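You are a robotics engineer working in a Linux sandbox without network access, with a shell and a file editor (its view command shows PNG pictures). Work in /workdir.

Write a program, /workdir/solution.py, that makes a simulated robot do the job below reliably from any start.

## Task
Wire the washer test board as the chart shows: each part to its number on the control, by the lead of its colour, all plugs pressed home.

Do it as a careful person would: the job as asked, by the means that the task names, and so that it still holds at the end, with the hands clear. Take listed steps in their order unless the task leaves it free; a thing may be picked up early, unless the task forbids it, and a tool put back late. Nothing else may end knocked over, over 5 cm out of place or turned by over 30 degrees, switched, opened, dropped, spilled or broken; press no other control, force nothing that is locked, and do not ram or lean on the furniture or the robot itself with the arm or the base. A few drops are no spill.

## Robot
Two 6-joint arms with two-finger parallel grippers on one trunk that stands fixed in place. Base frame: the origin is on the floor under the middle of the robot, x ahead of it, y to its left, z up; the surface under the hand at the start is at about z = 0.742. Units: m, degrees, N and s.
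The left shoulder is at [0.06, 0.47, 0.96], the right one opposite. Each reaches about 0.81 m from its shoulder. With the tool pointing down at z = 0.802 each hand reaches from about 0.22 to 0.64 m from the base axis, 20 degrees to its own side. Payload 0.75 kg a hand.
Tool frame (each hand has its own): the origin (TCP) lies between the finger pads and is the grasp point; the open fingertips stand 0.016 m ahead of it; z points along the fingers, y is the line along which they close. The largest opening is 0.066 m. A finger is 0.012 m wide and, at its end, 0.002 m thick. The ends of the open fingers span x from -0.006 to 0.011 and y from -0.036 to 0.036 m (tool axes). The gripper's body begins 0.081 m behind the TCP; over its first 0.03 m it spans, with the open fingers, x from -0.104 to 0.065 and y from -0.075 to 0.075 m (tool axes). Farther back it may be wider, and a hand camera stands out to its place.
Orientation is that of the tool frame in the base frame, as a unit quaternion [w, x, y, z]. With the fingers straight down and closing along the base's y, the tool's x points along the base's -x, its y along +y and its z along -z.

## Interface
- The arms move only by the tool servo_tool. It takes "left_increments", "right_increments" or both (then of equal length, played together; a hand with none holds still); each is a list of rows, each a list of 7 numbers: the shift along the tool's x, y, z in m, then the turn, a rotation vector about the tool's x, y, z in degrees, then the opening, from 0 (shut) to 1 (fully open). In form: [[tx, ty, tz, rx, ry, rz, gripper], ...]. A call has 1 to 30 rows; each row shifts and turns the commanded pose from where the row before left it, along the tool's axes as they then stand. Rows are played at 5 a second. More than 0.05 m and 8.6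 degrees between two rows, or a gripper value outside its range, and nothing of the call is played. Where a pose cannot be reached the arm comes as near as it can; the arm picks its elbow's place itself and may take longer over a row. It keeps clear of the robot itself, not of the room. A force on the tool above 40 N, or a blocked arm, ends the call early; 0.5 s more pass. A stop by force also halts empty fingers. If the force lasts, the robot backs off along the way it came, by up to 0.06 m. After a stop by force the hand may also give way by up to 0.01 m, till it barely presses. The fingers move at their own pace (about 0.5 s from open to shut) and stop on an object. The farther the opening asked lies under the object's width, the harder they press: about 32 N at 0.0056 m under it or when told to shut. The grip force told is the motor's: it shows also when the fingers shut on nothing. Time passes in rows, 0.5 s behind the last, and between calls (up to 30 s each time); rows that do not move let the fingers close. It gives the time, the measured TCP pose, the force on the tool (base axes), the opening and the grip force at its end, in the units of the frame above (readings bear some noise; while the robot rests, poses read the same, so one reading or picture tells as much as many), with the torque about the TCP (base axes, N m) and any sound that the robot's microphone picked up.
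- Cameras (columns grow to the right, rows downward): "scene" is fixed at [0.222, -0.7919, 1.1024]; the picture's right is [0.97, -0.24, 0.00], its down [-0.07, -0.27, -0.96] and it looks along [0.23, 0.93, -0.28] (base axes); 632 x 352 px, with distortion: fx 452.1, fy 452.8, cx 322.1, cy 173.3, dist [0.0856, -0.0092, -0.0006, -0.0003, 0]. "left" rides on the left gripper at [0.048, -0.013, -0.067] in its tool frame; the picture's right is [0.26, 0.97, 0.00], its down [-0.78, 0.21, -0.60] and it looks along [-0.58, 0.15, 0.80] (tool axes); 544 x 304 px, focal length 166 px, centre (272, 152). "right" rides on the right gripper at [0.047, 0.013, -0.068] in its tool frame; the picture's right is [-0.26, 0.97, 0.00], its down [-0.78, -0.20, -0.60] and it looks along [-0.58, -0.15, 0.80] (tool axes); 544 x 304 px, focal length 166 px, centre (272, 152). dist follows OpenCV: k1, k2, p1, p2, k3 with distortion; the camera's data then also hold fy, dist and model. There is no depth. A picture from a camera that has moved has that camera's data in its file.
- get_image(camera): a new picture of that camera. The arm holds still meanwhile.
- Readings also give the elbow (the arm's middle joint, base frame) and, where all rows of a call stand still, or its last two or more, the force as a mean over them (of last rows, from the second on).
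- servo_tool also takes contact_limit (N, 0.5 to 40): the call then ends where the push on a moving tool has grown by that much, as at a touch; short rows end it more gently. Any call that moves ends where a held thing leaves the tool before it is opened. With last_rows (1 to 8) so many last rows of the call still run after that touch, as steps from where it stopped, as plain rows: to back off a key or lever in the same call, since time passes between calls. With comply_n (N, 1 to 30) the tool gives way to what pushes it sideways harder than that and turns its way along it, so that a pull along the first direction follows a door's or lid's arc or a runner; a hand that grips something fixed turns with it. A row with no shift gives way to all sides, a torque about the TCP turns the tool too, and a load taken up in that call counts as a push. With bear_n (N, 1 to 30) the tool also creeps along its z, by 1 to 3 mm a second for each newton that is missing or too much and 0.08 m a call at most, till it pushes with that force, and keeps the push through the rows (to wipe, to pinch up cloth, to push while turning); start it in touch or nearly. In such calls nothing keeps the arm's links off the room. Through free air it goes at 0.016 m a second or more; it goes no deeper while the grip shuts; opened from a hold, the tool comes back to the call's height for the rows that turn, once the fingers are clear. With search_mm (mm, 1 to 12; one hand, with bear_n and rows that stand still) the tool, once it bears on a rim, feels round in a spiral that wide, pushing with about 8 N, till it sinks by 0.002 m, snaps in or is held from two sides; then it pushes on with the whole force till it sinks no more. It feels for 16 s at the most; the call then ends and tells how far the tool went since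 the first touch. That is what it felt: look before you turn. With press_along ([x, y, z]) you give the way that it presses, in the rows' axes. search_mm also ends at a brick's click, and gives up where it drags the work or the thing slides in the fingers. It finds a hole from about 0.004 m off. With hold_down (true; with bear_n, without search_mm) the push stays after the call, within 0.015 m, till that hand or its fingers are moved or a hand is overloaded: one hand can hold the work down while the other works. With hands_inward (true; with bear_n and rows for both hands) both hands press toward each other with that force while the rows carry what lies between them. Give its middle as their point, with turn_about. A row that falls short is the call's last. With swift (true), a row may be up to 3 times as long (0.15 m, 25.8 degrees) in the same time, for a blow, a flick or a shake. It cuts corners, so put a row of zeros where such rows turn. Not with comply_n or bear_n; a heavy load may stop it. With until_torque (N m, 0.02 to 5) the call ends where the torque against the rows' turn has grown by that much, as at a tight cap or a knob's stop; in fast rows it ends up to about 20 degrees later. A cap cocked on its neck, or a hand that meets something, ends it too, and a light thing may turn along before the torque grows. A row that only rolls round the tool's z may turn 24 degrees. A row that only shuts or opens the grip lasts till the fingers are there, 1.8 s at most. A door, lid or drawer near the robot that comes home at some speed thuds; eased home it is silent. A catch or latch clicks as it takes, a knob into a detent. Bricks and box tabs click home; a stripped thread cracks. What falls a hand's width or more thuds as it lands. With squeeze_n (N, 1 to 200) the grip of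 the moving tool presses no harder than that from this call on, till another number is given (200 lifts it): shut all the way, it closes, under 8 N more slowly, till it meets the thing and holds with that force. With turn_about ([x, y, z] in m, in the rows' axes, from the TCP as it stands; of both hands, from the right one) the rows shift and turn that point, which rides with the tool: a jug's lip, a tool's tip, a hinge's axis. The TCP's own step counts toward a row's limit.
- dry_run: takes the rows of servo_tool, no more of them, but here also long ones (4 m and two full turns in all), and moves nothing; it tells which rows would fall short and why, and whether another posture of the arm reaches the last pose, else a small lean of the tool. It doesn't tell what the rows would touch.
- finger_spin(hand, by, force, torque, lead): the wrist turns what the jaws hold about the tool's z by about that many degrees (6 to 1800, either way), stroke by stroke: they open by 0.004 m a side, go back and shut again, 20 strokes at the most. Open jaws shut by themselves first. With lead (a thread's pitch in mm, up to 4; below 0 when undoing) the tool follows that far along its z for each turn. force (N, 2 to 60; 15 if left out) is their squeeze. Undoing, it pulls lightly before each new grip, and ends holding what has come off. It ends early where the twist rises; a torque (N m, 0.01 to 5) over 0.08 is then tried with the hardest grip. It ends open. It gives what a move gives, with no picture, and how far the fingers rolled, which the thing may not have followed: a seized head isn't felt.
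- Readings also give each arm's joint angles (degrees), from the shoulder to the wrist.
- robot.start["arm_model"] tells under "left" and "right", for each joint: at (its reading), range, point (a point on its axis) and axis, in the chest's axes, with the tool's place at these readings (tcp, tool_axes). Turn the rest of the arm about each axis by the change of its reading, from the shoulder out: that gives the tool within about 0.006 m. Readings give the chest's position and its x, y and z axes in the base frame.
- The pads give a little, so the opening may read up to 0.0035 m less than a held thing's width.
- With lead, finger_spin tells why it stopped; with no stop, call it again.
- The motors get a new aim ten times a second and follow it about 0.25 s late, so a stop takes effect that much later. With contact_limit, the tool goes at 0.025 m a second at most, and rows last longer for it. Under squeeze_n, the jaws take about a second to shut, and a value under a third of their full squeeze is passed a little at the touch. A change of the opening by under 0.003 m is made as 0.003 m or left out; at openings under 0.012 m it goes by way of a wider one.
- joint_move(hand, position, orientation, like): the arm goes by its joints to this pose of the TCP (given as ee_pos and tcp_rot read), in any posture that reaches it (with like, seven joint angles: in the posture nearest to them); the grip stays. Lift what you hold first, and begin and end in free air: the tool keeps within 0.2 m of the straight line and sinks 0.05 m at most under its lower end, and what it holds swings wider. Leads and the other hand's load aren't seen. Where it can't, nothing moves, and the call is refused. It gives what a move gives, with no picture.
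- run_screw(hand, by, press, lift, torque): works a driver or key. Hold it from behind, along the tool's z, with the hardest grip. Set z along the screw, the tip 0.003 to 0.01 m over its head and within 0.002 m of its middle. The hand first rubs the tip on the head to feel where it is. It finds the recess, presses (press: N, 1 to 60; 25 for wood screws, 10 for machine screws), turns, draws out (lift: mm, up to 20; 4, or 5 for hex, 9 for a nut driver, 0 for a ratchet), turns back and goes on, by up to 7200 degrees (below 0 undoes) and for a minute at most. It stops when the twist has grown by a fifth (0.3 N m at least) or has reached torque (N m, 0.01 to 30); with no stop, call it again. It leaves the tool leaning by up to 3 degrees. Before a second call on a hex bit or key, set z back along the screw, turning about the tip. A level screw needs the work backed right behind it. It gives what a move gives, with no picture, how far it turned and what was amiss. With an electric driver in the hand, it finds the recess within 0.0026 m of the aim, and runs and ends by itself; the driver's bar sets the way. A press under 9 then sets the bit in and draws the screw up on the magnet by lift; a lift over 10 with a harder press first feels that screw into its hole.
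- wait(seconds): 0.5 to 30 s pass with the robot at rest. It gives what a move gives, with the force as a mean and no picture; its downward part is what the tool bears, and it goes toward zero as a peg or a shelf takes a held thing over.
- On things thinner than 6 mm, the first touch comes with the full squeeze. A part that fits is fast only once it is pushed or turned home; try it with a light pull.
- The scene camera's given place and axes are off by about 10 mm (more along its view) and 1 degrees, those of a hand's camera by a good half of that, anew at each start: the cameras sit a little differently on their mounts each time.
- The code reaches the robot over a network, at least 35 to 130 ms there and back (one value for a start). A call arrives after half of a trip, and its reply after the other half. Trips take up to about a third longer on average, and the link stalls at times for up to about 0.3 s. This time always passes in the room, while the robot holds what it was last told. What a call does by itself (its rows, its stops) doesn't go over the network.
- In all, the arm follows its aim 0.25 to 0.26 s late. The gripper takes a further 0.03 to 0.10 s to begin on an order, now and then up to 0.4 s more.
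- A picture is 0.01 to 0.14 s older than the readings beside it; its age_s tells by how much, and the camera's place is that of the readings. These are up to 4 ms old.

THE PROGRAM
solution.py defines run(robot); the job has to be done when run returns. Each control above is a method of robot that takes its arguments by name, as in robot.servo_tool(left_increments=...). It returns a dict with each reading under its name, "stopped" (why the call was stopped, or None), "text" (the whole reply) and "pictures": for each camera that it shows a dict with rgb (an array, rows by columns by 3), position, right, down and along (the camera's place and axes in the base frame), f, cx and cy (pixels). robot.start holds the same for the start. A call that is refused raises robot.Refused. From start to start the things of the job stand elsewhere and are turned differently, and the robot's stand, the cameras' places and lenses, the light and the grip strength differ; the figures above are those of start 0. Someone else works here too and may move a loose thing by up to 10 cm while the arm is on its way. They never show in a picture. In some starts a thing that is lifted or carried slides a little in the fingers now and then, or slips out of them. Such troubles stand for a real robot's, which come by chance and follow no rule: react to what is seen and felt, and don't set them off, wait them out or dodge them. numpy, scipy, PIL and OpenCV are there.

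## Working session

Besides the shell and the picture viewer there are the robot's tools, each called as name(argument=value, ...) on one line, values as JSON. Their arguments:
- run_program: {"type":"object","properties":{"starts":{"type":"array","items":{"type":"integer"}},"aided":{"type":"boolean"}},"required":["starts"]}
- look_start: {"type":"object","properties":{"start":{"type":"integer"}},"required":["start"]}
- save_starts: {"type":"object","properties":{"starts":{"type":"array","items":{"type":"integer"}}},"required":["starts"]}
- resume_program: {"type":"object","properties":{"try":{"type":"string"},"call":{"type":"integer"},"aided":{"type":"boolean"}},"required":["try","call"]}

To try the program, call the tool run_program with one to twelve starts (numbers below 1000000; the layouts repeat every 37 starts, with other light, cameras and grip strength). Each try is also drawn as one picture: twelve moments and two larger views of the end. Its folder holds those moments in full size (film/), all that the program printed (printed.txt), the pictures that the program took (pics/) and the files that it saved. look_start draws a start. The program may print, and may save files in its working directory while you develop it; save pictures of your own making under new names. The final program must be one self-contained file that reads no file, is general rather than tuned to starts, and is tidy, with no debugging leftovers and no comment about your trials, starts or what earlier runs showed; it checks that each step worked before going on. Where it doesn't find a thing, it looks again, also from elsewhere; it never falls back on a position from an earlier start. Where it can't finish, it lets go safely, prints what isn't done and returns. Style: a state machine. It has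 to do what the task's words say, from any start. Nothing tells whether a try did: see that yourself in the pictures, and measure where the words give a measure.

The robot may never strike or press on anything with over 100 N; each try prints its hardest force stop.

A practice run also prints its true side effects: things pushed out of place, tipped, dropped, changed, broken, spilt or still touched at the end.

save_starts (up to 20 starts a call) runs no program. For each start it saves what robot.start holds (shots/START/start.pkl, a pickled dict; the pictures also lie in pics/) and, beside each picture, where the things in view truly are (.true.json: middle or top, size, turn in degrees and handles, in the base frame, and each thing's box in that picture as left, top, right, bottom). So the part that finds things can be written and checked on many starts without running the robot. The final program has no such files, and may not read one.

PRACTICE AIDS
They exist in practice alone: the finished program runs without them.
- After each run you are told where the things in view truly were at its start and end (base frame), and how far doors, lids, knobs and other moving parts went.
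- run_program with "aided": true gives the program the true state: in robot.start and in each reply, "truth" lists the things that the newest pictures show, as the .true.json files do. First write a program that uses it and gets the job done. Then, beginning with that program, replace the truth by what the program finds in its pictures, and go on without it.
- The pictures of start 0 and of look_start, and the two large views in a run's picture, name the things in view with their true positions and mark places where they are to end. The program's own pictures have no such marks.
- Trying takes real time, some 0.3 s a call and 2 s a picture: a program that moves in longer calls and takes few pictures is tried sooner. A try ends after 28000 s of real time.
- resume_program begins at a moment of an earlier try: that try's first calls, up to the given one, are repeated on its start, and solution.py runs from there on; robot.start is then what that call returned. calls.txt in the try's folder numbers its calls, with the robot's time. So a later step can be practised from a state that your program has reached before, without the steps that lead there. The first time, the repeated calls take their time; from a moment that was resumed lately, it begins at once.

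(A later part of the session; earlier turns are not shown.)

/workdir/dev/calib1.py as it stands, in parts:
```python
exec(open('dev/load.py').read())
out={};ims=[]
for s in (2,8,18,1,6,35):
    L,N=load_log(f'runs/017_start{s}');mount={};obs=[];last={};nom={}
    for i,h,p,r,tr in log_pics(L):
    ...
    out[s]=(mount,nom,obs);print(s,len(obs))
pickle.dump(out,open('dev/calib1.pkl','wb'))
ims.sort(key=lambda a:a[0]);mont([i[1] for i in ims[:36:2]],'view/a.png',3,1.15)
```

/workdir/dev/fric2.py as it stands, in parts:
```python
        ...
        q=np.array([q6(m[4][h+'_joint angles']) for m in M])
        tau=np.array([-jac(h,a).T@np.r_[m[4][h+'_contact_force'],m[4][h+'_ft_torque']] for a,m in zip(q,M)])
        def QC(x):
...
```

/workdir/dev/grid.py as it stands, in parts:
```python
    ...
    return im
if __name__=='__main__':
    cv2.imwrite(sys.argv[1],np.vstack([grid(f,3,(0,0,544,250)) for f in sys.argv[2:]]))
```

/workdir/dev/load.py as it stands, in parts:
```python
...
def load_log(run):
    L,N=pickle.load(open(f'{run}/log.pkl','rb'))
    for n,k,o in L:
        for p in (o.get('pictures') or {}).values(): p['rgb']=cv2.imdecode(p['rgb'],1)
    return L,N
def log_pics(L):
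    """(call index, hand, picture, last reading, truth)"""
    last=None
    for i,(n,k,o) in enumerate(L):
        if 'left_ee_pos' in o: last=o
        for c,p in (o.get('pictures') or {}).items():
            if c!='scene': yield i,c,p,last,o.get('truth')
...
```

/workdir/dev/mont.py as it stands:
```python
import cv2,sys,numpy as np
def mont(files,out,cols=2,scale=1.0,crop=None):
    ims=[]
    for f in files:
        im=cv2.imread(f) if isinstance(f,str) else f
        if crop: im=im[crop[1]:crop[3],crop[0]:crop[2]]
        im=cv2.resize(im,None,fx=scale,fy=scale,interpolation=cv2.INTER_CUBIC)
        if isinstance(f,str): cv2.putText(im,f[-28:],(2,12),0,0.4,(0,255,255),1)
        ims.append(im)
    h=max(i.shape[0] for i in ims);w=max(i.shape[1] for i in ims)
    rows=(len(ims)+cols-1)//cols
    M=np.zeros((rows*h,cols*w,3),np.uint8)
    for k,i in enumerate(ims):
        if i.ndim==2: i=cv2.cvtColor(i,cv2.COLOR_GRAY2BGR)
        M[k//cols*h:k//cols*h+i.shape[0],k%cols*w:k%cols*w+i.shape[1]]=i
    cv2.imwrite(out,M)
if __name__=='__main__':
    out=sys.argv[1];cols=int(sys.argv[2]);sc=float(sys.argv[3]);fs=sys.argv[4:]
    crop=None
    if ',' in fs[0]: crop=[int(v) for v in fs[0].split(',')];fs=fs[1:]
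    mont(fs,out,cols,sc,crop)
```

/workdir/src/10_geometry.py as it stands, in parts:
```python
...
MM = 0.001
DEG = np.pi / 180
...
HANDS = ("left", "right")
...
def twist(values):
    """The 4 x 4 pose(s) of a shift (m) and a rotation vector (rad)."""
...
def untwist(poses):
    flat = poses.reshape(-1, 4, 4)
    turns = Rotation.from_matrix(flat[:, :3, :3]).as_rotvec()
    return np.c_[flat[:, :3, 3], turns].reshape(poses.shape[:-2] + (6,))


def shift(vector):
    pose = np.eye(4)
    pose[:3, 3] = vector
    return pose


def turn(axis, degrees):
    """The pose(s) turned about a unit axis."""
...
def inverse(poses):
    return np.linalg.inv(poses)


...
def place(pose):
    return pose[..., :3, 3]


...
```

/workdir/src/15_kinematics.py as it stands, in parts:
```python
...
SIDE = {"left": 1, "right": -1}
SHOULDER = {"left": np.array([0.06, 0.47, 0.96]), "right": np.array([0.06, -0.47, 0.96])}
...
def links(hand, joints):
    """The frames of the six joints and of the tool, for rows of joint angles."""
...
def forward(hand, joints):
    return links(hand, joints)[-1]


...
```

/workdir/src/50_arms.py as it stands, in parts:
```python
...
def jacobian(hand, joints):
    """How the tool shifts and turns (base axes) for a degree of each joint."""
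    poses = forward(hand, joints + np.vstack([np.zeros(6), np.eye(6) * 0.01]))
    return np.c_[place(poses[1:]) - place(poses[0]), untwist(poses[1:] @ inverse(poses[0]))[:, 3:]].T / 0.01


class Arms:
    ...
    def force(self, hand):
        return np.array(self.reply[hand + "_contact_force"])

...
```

View /workdir/view/a.png

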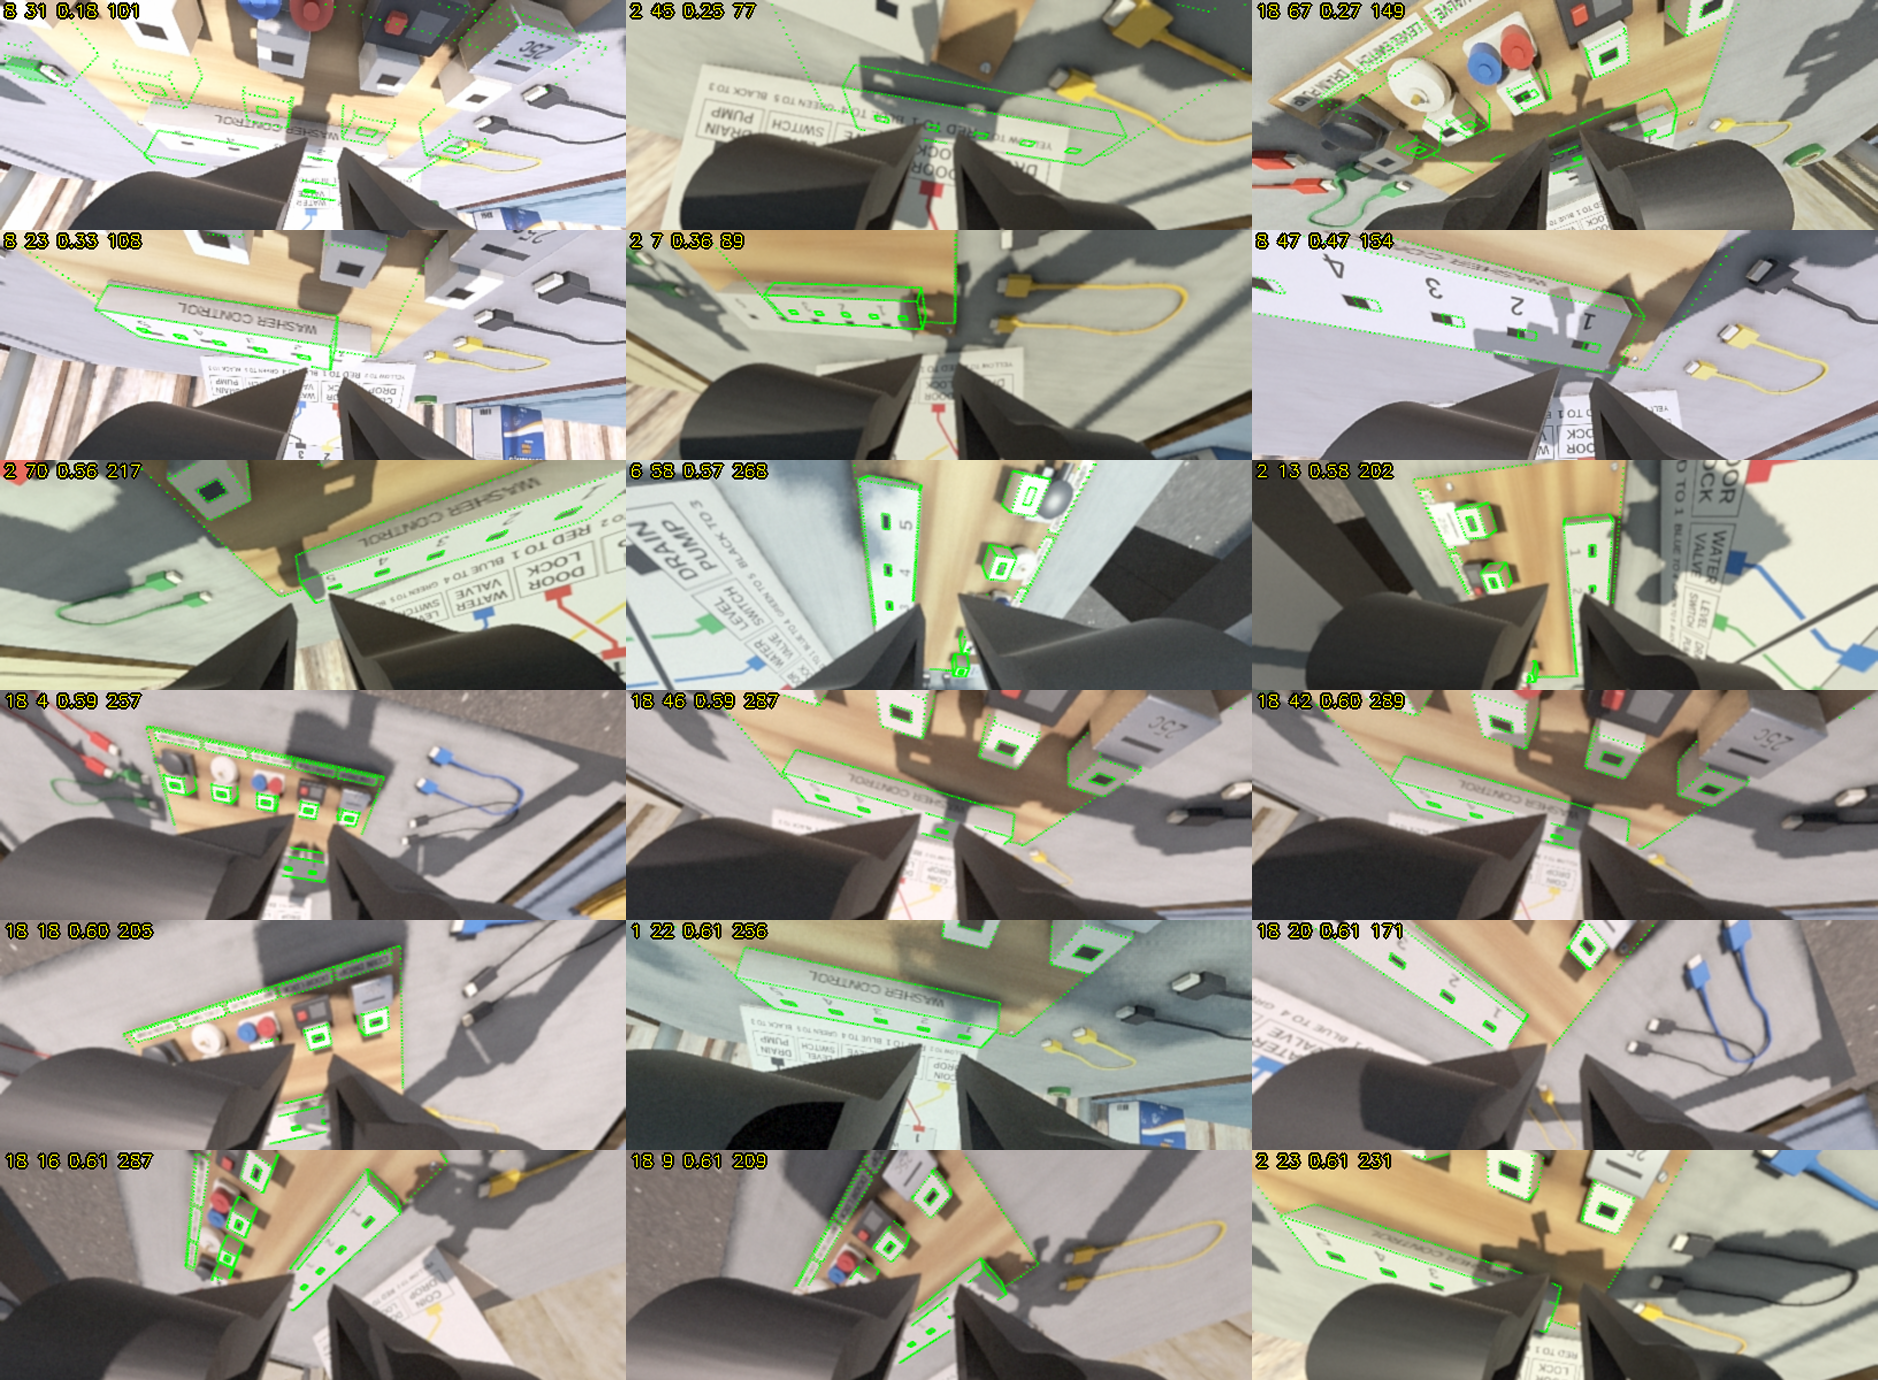

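```bash
cd /workdir && cat > dev/calib2.py <<'EOF'
exec(open('dev/load.py').read())
from scipy.optimize import least_squares
D=pickle.load(open('dev/calib1.pkl','rb'))
def grav(h,q):
    F=links(h,q);ax=[F[0][...,:3,2]*-SIDE[h],F[1][...,:3,1],F[2][...,:3,1],F[3][...,:3,2]*-SIDE[h],F[4][...,:3,1],F[5][...,:3,2]*-SIDE[h]]
    com=place(F[6]@shift([-.01,0,-.11]))
    out=[]
    for i in range(6):
        t=0
        for k,p,m in ((2,place(F[2]),.9),(3,place(F[3]),.6),(6,com,.8)):
            if i<k: t=t+m*(np.cross(p-place(F[i]),-Z*9.81)*ax[i]).sum(-1)
        out.append(t)
    return np.stack(out,-1)
def fit(s,opt,verbose=False):
    mount,nom,obs=D[s];L,_=load_log(f'runs/017_start{s}')
    O={}
    for h in HANDS:
        o=[x for x in obs if x[1]==h];q=np.array([x[2] for x in o]);T=np.array([x[3] for x in o])
        W=np.array([np.linalg.cholesky(np.linalg.inv(np.linalg.inv(x[4])*4+np.diag([.3*MM]*3+[.08*DEG]*3)**2)).T for x in o])
        fr=[]
        for x in o:
            r=[l[2] for l in L[:x[0]+1] if 'left_ee_pos' in l[2]][-1]
            fr.append(jacobian(h,x[2]).T@np.r_[r[h+'_contact_force'],r[h+'_ft_torque']]/DEG)
        O[h]=(q,T,W,grav(h,q),np.array(fr))
    def raw(x,h):
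        q,T,W,g,fr=O[h];p=x[4:].reshape(2,-1,6)[HANDS.index(h)]
        B=shift(x[:3])@turn(Z,x[3])
        qq=q+p[0]+p[2]*g*('g' in opt)+p[3]*(q-[45,30,70,0,60,0])/100*('s' in opt)+p[5]*fr*('f' in opt)
        cam=shift(SHOULDER[h])@twist(p[4]*([MM]*3+[DEG]*3)*('b' in opt))@shift(-SHOULDER[h])@forward(h,qq)@mount[h]@twist(p[1]*([MM]*3+[DEG]*3))
        return untwist(T@inverse(B)@cam),cam,B
    sig=np.tile(np.r_[[2]*6,[2]*3,[.7]*3,[.5]*6,[1]*6,[3]*3,[1]*3,[.5]*6],2)
    def res(x): return np.concatenate([np.einsum('nij,nj->ni',O[h][2],raw(x,h)[0]).ravel() for h in HANDS]+[x[4:]/sig])
    w=untwist(forward('left',O['left'][0][1])@mount['left']@O['left'][1][1])
    f=least_squares(res,np.r_[w[:3],w[5]/DEG,np.zeros(len(sig))],loss='soft_l1',f_scale=2)
    r=np.vstack([raw(f.x,h)[0] for h in HANDS])/([MM]*3+[DEG]*3)
    print(s,opt,'cost %.0f'%f.cost,np.median(abs(r),0)*1.48,f.x[:4])
    if verbose:
        for a in f.x[4:].reshape(2,-1,6): print(*[a[i].round(2) for i,k in enumerate('omgsbf') if k in 'om'+opt])
    return f,r
if __name__=='__main__':
  for s in D:
    for opt in ('','g','gs','gb','gf'): fit(s,opt,opt=='g')
EOF
python3 dev/calib2.py
```

```text
2  cost 75 [0.823 1.317 0.915 0.238 0.172 0.161] [ 0.336 -0.073  0.775 -2.357]
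2 g cost 73 [0.776 1.045 0.742 0.228 0.144 0.192] [ 0.336 -0.073  0.775 -2.362]
[-1.3  -0.32  0.11  5.36 -1.24  1.44] [ 0.88  0.06 -0.45 -0.2  -0.11 -0.42] [-0.   -0.    0.07  0.3  -0.11  0.  ]
[-0.52 -0.15  0.23 -0.52  0.96  2.01] [-0.24  0.09 -0.46 -0.22  0.11  0.41] [ 0.    0.01  0.08  0.12 -0.23 -0.  ]
2 gs cost 67 [0.786 0.887 0.733 0.226 0.151 0.191] [ 0.335 -0.074  0.774 -2.41 ]
2 gb cost 67 [0.91  1.121 0.734 0.2   0.163 0.168] [ 0.335 -0.074  0.775 -2.381]
2 gf cost 70 [0.9   1.077 0.785 0.29  0.142 0.158] [ 0.336 -0.074  0.775 -2.377]
8  cost 122 [0.926 1.574 1.023 0.352 0.262 0.129] [ 0.407  0.014  0.796 -2.002]
8 g cost 118 [0.996 1.364 0.983 0.341 0.248 0.13 ] [ 0.407  0.014  0.796 -1.957]
[ 1.47  0.35  0.24 -4.85  1.31 -3.98] [-0.4  -0.06  0.81  0.05 -0.27  0.3 ] [-0.    0.02 -0.17 -0.78  0.05 -0.  ]
[-0.89  0.16 -0.57  3.19  1.82 -1.88] [-0.56  0.39  1.19  0.24  0.31  0.03] [ 0.   -0.01 -0.06  0.09 -0.14 -0.  ]
8 gs cost 109 [0.955 1.275 1.144 0.354 0.225 0.152] [ 0.407  0.013  0.795 -1.997]
8 gb cost 77 [0.32  0.871 0.608 0.233 0.104 0.096] [ 0.406  0.014  0.798 -2.008]
8 gf cost 112 [0.956 1.53  1.141 0.308 0.252 0.142] [ 0.406  0.014  0.797 -1.975]
18  cost 45 [1.093 0.914 0.56  0.277 0.167 0.093] [ 0.45  -0.011  0.775  6.725]
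18 g cost 42 [1.088 0.843 0.609 0.257 0.148 0.094] [ 0.45  -0.011  0.774  6.731]
[ 0.4  -0.12  0.29 -1.29 -2.63  2.43] [ 0.5   0.12 -0.43 -0.12 -0.11 -0.48] [ 0.   -0.    0.02  0.23 -0.09  0.  ]
[-0.86 -0.13 -0.07  3.07 -2.81  2.9 ] [-1.62  0.06  0.17  0.08  0.17  0.78] [-0.   -0.02  0.11  0.25 -0.37 -0.  ]
18 gs cost 37 [0.744 0.705 0.627 0.265 0.147 0.085] [ 0.449 -0.01   0.775  6.783]
18 gb cost 32 [0.513 0.73  0.53  0.153 0.107 0.091] [ 0.449 -0.01   0.774  6.781]
18 gf cost 39 [0.994 0.82  0.623 0.262 0.139 0.086] [ 0.45  -0.011  0.774  6.751]
1  cost 56 [0.771 1.389 0.752 0.328 0.171 0.131] [0.462 0.044 0.777 5.751]
1 g cost 53 [0.779 1.163 0.6   0.289 0.173 0.108] [0.462 0.043 0.777 5.73 ]
[ 1.47  0.43  0.16 -4.1   0.03 -0.04] [-0.23 -0.02 -0.06 -0.09 -0.09 -0.04] [-0.   -0.02  0.01 -0.26 -0.11  0.  ]
[ 0.79 -0.    0.4  -1.91 -0.26  2.83] [ 0.35 -1.14  0.48 -0.16 -0.11  0.22] [-0.    0.   -0.   -0.4  -0.02 -0.  ]
1 gs cost 49 [0.581 1.181 0.682 0.3   0.14  0.113] [0.463 0.043 0.777 5.724]
1 gb cost 44 [0.551 0.913 0.561 0.228 0.119 0.082] [0.462 0.044 0.778 5.793]
1 gf cost 51 [0.771 1.116 0.661 0.301 0.163 0.106] [0.462 0.043 0.777 5.725]
6  cost 44 [0.599 1.068 0.557 0.214 0.153 0.1  ] [ 0.45  -0.02   0.777 -3.535]
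6 g cost 43 [0.596 0.964 0.542 0.204 0.148 0.101] [ 0.45  -0.02   0.777 -3.531]
[-0.55 -0.    0.55 -0.15  0.33 -2.03] [ 0.54 -0.14  0.26 -0.08 -0.3   0.  ] [-0.   -0.   -0.06 -0.06 -0.02  0.01]
[ 0.22  0.22  0.84  1.29 -2.18 -1.96] [-1.08  0.29 -1.13 -0.19  0.38  0.13] [-0.   -0.   -0.21 -0.09 -0.03  0.  ]
6 gs cost 39 [0.628 0.878 0.543 0.219 0.136 0.118] [ 0.449 -0.02   0.777 -3.549]
6 gb cost 39 [0.614 0.945 0.519 0.196 0.198 0.103] [ 0.45  -0.02   0.776 -3.528]
6 gf cost 39 [0.573 0.982 0.509 0.197 0.123 0.106] [ 0.45  -0.02   0.777 -3.552]
35  cost 65 [1.219 1.526 0.388 0.262 0.216 0.15 ] [0.449 0.002 0.78  2.086]
35 g cost 58 [1.139 1.468 0.485 0.299 0.182 0.134] [0.449 0.002 0.781 2.091]
[-0.94  0.12  0.44  2.02 -0.3   2.04] [-0.14 -0.82  0.27 -0.35  0.22 -0.1 ] [ 0.    0.01 -0.16 -0.38 -0.44 -0.  ]
[ 1.23  0.46  0.02 -2.68 -1.17 -0.17] [-0.27 -0.89  0.58 -0.14  0.17  0.13] [ 0.   -0.01 -0.15  0.07 -0.11 -0.  ]
35 gs cost 56 [0.984 1.5   0.447 0.317 0.178 0.15 ] [0.449 0.001 0.781 2.072]
35 gb cost 49 [0.804 1.083 0.422 0.237 0.163 0.105] [0.449 0.001 0.782 2.03 ]
35 gf cost 53 [0.94  1.547 0.586 0.29  0.188 0.134] [0.449 0.002 0.781 2.089]
```

```bash
cd /workdir; ls; ls src dev runs; wc -l src/*
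```

```text
dev
pics
runs
shots
solution.py
src
start0
view
dev:
ba.py
boards.pkl
boards0.pkl
bot0.py
bot1.py
bot2.py
build.py
calib1.pkl
calib1.py
calib2.py
debug.py
exp.py
finger_ba.py
fric.py
fric2.py
grid.py
kin.py
lay.py
lib0.py
load.py
m_collect.py
mont.py
ortho.py
plot.py

runs:
003_start0
004_start0
005_start0
006_start0
006_start1
007_start0
008_start0
009_start0
010_start0
011_start0
012_start0
013_start0
014_start0
015_start0
016_start18
016_start2
016_start8
017_start1
017_start18
017_start2
017_start35
017_start6
017_start8

src:
10_geometry.py
15_kinematics.py
20_edges.py
30_camera.py
40_board.py
50_arms.py
   89 src/10_geometry.py
   46 src/15_kinematics.py
  139 src/20_edges.py
   88 src/30_camera.py
   61 src/40_board.py
   71 src/50_arms.py
  494 total
```

```bash
cd /workdir; cat src/10_geometry.py src/15_kinematics.py src/20_edges.py
```

```text
import cv2
import numpy as np
from scipy.spatial.transform import Rotation

MM = 0.001
DEG = np.pi / 180
X, Y, Z = np.eye(3)
HANDS = ("left", "right")


# ---------------------------------------------------------------- geometry

def twist(values):
    """The 4 x 4 pose(s) of a shift (m) and a rotation vector (rad)."""
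    values = np.asarray(values, float)
    flat = values.reshape(-1, 6)
    poses = np.tile(np.eye(4), (len(flat), 1, 1))
    poses[:, :3, :3] = Rotation.from_rotvec(flat[:, 3:]).as_matrix()
    poses[:, :3, 3] = flat[:, :3]
    return poses.reshape(values.shape[:-1] + (4, 4))


def untwist(poses):
    flat = poses.reshape(-1, 4, 4)
    turns = Rotation.from_matrix(flat[:, :3, :3]).as_rotvec()
    return np.c_[flat[:, :3, 3], turns].reshape(poses.shape[:-2] + (6,))


def shift(vector):
    pose = np.eye(4)
    pose[:3, 3] = vector
    return pose


def turn(axis, degrees):
    """The pose(s) turned about a unit axis."""
    angle = np.asarray(degrees, float)[..., None, None] * DEG
    cross = np.zeros((4, 4))
    cross[[2, 0, 1], [1, 2, 0]] = axis
    cross -= cross.T
    return np.eye(4) + np.sin(angle) * cross + (1 - np.cos(angle)) * (cross @ cross)


def inverse(poses):
    return np.linalg.inv(poses)


def carry(poses, points):
    """Points (n x 3) taken through one pose or through each of several."""
    return points @ np.swapaxes(poses[..., :3, :3], -1, -2) + poses[..., None, :3, 3]


def place(pose):
    return pose[..., :3, 3]


def put(pose, position):
    """The same orientation at another position."""
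    return shift(position - place(pose)) @ pose


def norm(vectors):
    return np.linalg.norm(vectors, axis=-1)


def unit(vectors):
    return vectors / np.maximum(norm(vectors), 1e-12)[..., None]


def heading(vector):
    return np.arctan2(vector[1], vector[0]) / DEG


def wrap(degrees, period=360):
    return (degrees + period / 2) % period - period / 2


def apart(first, second):
    """Distance (m) and angle (degrees) between two poses."""
    step = untwist(inverse(first) @ second)
    return norm(step[..., :3]), norm(step[..., 3:]) / DEG


def lattice(*axes):
    return np.stack(np.meshgrid(*axes, indexing="ij"), -1).reshape(-1, len(axes)).astype(float)


def ramp(values, low, high):
    return np.clip((values - low) / (high - low), 0, 1)


# ---------------------------------------------------------------- arm kinematics

SIDE = {"left": 1, "right": -1}
SHOULDER = {"left": np.array([0.06, 0.47, 0.96]), "right": np.array([0.06, -0.47, 0.96])}
UPPER_ARM, FOREARM, HAND_LENGTH, ELBOW_CRANK = 0.30585, 0.3, 0.19973, 11.227
JOINT_LIMITS = np.array([[-172, -100, 16, -170, -101, -170], [172, 67, 168, 170, 122, 170]])


def tool_pose(position, yaw=0.0, tilt=0.0):
    """Fingers down, then raised by tilt toward the heading yaw, the camera below them."""
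    return shift(position) @ turn(Z, yaw) @ turn(Y, 180 - tilt)


def links(hand, joints):
    """The frames of the six joints and of the tool, for rows of joint angles."""
    angles, sign = np.moveaxis(np.asarray(joints, float), -1, 0), -SIDE[hand]
    base = shift(SHOULDER[hand]) @ turn(Z, sign * angles[0])
    shoulder = base @ turn(Y, angles[1] + ELBOW_CRANK)
    elbow = shoulder @ shift(UPPER_ARM * Z) @ turn(Y, angles[2] - ELBOW_CRANK)
    forearm = elbow @ shift(FOREARM * Z) @ turn(Z, sign * angles[3])
    wrist = forearm @ turn(Y, angles[4])
    flange = wrist @ turn(Z, sign * angles[5])
    return base, shoulder, elbow, forearm, wrist, flange, flange @ shift(HAND_LENGTH * Z)


def forward(hand, joints):
    return links(hand, joints)[-1]


def solve(hand, pose, near):
    """The joint angles nearest to near that give the tool this pose; None where there are none."""
    wrist = place(pose) - pose[:3, 2] * HAND_LENGTH - SHOULDER[hand]
    span, sign = norm(wrist), -SIDE[hand]
    if not 0.05 < span < UPPER_ARM + FOREARM:
        return None
    bend = np.arccos((span ** 2 - UPPER_ARM ** 2 - FOREARM ** 2) / (2 * UPPER_ARM * FOREARM)) / DEG
    lift = np.arccos((span ** 2 + UPPER_ARM ** 2 - FOREARM ** 2) / (2 * span * UPPER_ARM))
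    lean = (np.arccos(wrist[2] / span) - lift) / DEG
    rest = turn(Y, -lean - bend) @ turn(Z, -heading(wrist)) @ pose
    postures = [np.array([sign * heading(wrist), lean - ELBOW_CRANK, bend + ELBOW_CRANK,
                          sign * heading(flip * rest[:2, 2]), flip * np.arccos(np.clip(rest[2, 2], -1, 1)) / DEG,
                          sign * heading(flip * rest[2, :2] * [-1, 1])]) for flip in (1, -1)]
    postures = [q for q in postures if (q > JOINT_LIMITS[0]).all() and (q < JOINT_LIMITS[1]).all()]
    return min(postures, key=lambda q: norm(q - near), default=None)


# ---------------------------------------------------------------- fitting models to pictures

def sample(image, pixels):
    """The image at pixel positions (... x 2), interpolated; zero outside it."""
    grid = np.clip(pixels, -9, 9999).astype(np.float32).reshape(-1, pixels.shape[-2], 2)
    values = cv2.remap(image, grid, None, cv2.INTER_LINEAR)
    return values.reshape(pixels.shape[:-1] + image.shape[2:])


class Outline:
    """Points along the edges of a rigid thing, and the boxes that can hide them."""

    def __init__(self):
        self.rows = np.zeros((0, 10))
        self.solids = np.zeros((0, 2, 3))

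    def line(self, start, end, spacing, dark=(0, 0, 0), weight=1.0):
        """An edge (mm); dark points to its darker side, where that is known."""
        start, end = np.array(start, float), np.array(end, float)
        count = max(1, round(norm(end - start) / spacing))
        step = (end - start) / count
        rows = [np.r_[(start + (i + 0.5) * step) * MM, step * MM, np.array(dark) * MM, weight]
                for i in range(count)]
        self.rows = np.vstack([self.rows, rows])

    def patch(self, xs, ys, z, spacing, darkness=0, weight=1.0):
        """A level rectangle that is darker (1) or lighter (-1) than its ground."""
        for i, inward in ((0, darkness), (1, -darkness)):
            self.line((xs[i], ys[0], z), (xs[i], ys[1], z), spacing, inward * X, weight)
            self.line((xs[0], ys[i], z), (xs[1], ys[i], z), spacing, inward * Y, weight)

    def solid(self, xs, ys, zs):
        corners = np.array([xs, ys, zs], float).T + [[0.05], [-0.05]]
        self.solids = np.vstack([self.solids, [corners * MM]])

    def box(self, xs, ys, zs, spacing, weight=1.0):
        for z in zs:
            self.patch(xs, ys, z, spacing, weight=weight)
        for x, y in lattice(xs, ys):
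            self.line((x, y, zs[0]), (x, y, zs[1]), spacing, weight=weight)
        self.solid(xs, ys, zs)

    def hidden(self, points, eye):
        """Which points lie behind one of the solids, seen from the eye."""
        rays = (eye - points + 1e-9)[:, None, None]
        spans = (self.solids[None] - points[:, None, None]) / rays
        enter, leave = spans.min(2).max(-1), spans.max(2).min(-1)
        return ((enter < leave) & (leave > 0) & (enter < 1)).any(1)


def find_edges(view, pixels, normals, darker, reach, keep=4):
    """Offsets and strengths of the sharpest edges across each pixel."""
    steps = np.arange(-reach - 1, reach + 1.1, 0.5)
    track = pixels[:, None] + steps[:, None] * normals[:, None]
    aside = (normals[:, ::-1] * [1, -1])[:, None]
    profile = sum(sample(view.rgb, track + k * aside) for k in (-1, 0, 1)) / 3
    slope = profile[:, 2:] - profile[:, :-2]
    size = norm(slope)
    before, peak, after = size[:, :-2], size[:, 1:-1], size[:, 2:]
    contrast = norm(slope[:, 1:-1] / (profile[:, 2:-2] + 25))
    strength = contrast ** 2 / (contrast ** 2 + 0.1 ** 2)
    strength *= (peak > before) & (peak >= after) & (sample(view.clear, track[:, 2:-2]) > 0.99)
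    strength *= slope[:, 1:-1].sum(-1) * darker[:, None] <= 0
    offset = steps[2:-2] + 0.25 * (after - before) / np.maximum(2 * peak - before - after, 1e-6)
    best = np.argsort(-strength, 1)[:, :keep]
    return np.clip(np.take_along_axis(offset, best, 1), -99, 99), np.take_along_axis(strength, best, 1)


def edge_terms(view, outline, poses, reach):
    """Edge candidates for the visible outline at poses[0], and how it moves with the other poses."""
    points = outline.rows[:, :3]
    pixels = view.project(carry(poses[0], points))
    shown = (sample(view.clear, pixels) > 0.99) & ~outline.hidden(points, place(inverse(poses[0])))
    if not shown.any():
        return None
    rows, points, pixels = outline.rows[shown], points[shown], pixels[shown]
    along = view.project(carry(poses[0], points + rows[:, 3:6] * 0.1)) - pixels
    normals = unit(along[:, ::-1] * [1, -1])
    darkward = view.project(carry(poses[0], points + rows[:, 6:9] * 0.1)) - pixels
    darker = np.sign((darkward * normals).sum(1).round(6))
    moves = ((view.project(carry(poses[1:], points)) - pixels) * normals).sum(-1).T
    weights = rows[:, 9] * np.minimum(1, 4 * norm(along))
    return (moves, weights, *find_edges(view, pixels, normals, darker, reach))


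class Fit:
    """Parameters of a model, the share of its edges that were met, and what those tell."""

    def __init__(self, values, share=0.0, met=0.0, information=None):
        self.values, self.share, self.met, self.information = values, share, met, information


def fit_edges(views, outline, in_camera, spread, reaches, start=None, tries=40):
    """Lay an outline on the edges of the views.

    in_camera(view, values) gives the model's poses in the camera for rows of parameters, which are
    expected about zero with the covariance spread @ spread.T.
    """
    count = spread.shape[1]
    state = np.zeros(count) if start is None else np.linalg.lstsq(spread, start, rcond=None)[0]
    random = np.random.default_rng(0)
    for reach in reaches:
        nudged = (state + np.vstack([np.zeros(count), np.eye(count) * 0.01])) @ spread.T
        terms = [edge_terms(view, outline, in_camera(view, nudged), reach) for view in views]
        terms = [term for term in terms if term]
        if not terms:
            return Fit(spread @ state)
        moves, weights, offsets, strengths = (np.concatenate(part) for part in zip(*terms))
        moves = moves / 0.01
        steps = random.normal(size=(tries, count)) * np.linspace(0, 1.5, tries)[:, None]
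        steps /= np.maximum(1, np.abs(steps @ moves.T).mean(1) * 2 / reach)[:, None]
        for blur in np.r_[np.geomspace(max(1, reach / 4), 0.7, 8), 0.7, 0.7]:
            misses = offsets - (steps @ moves.T)[..., None]
            votes = strengths * np.exp(-0.5 * np.minimum((misses / blur) ** 2, 60))
            belief = votes * (0.5 * weights / blur ** 2 / (votes.sum(-1) + 0.2))[..., None]
            information = (moves.T * belief.sum(-1)[:, None]) @ moves
            pull = (belief * misses).sum(-1) @ moves - (state + steps)
            steps += np.linalg.solve(information + np.eye(count), pull[..., None])[..., 0]
        met = votes.max(-1) @ weights
        best = np.argmax(met - 0.5 * norm(state + steps) ** 2)
        state, tries = state + steps[best], max(4, tries // 4)
    scale = np.linalg.pinv(spread)
    return Fit(spread @ state, met[best] / weights.sum(), met[best], scale.T @ information[best] @ scale)


def climb(score, starts, spread, rounds=6, brood=60):
    """Random hill climbing from each row of starts; gives the rows and scores, best first."""
    random = np.random.default_rng(0)
    rows = np.arange(len(starts))
    for size in np.geomspace(1, 0.25, rounds):
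        steps = random.normal(size=(len(starts), brood, len(spread))) * spread * size
        steps[:, 0] = 0
        trials = starts[:, None] + steps
        scores = score(trials.reshape(-1, len(spread))).reshape(-1, brood)
        starts = trials[rows, scores.argmax(1)]
    order = np.argsort(-scores.max(1))
    return starts[order], scores.max(1)[order]
```

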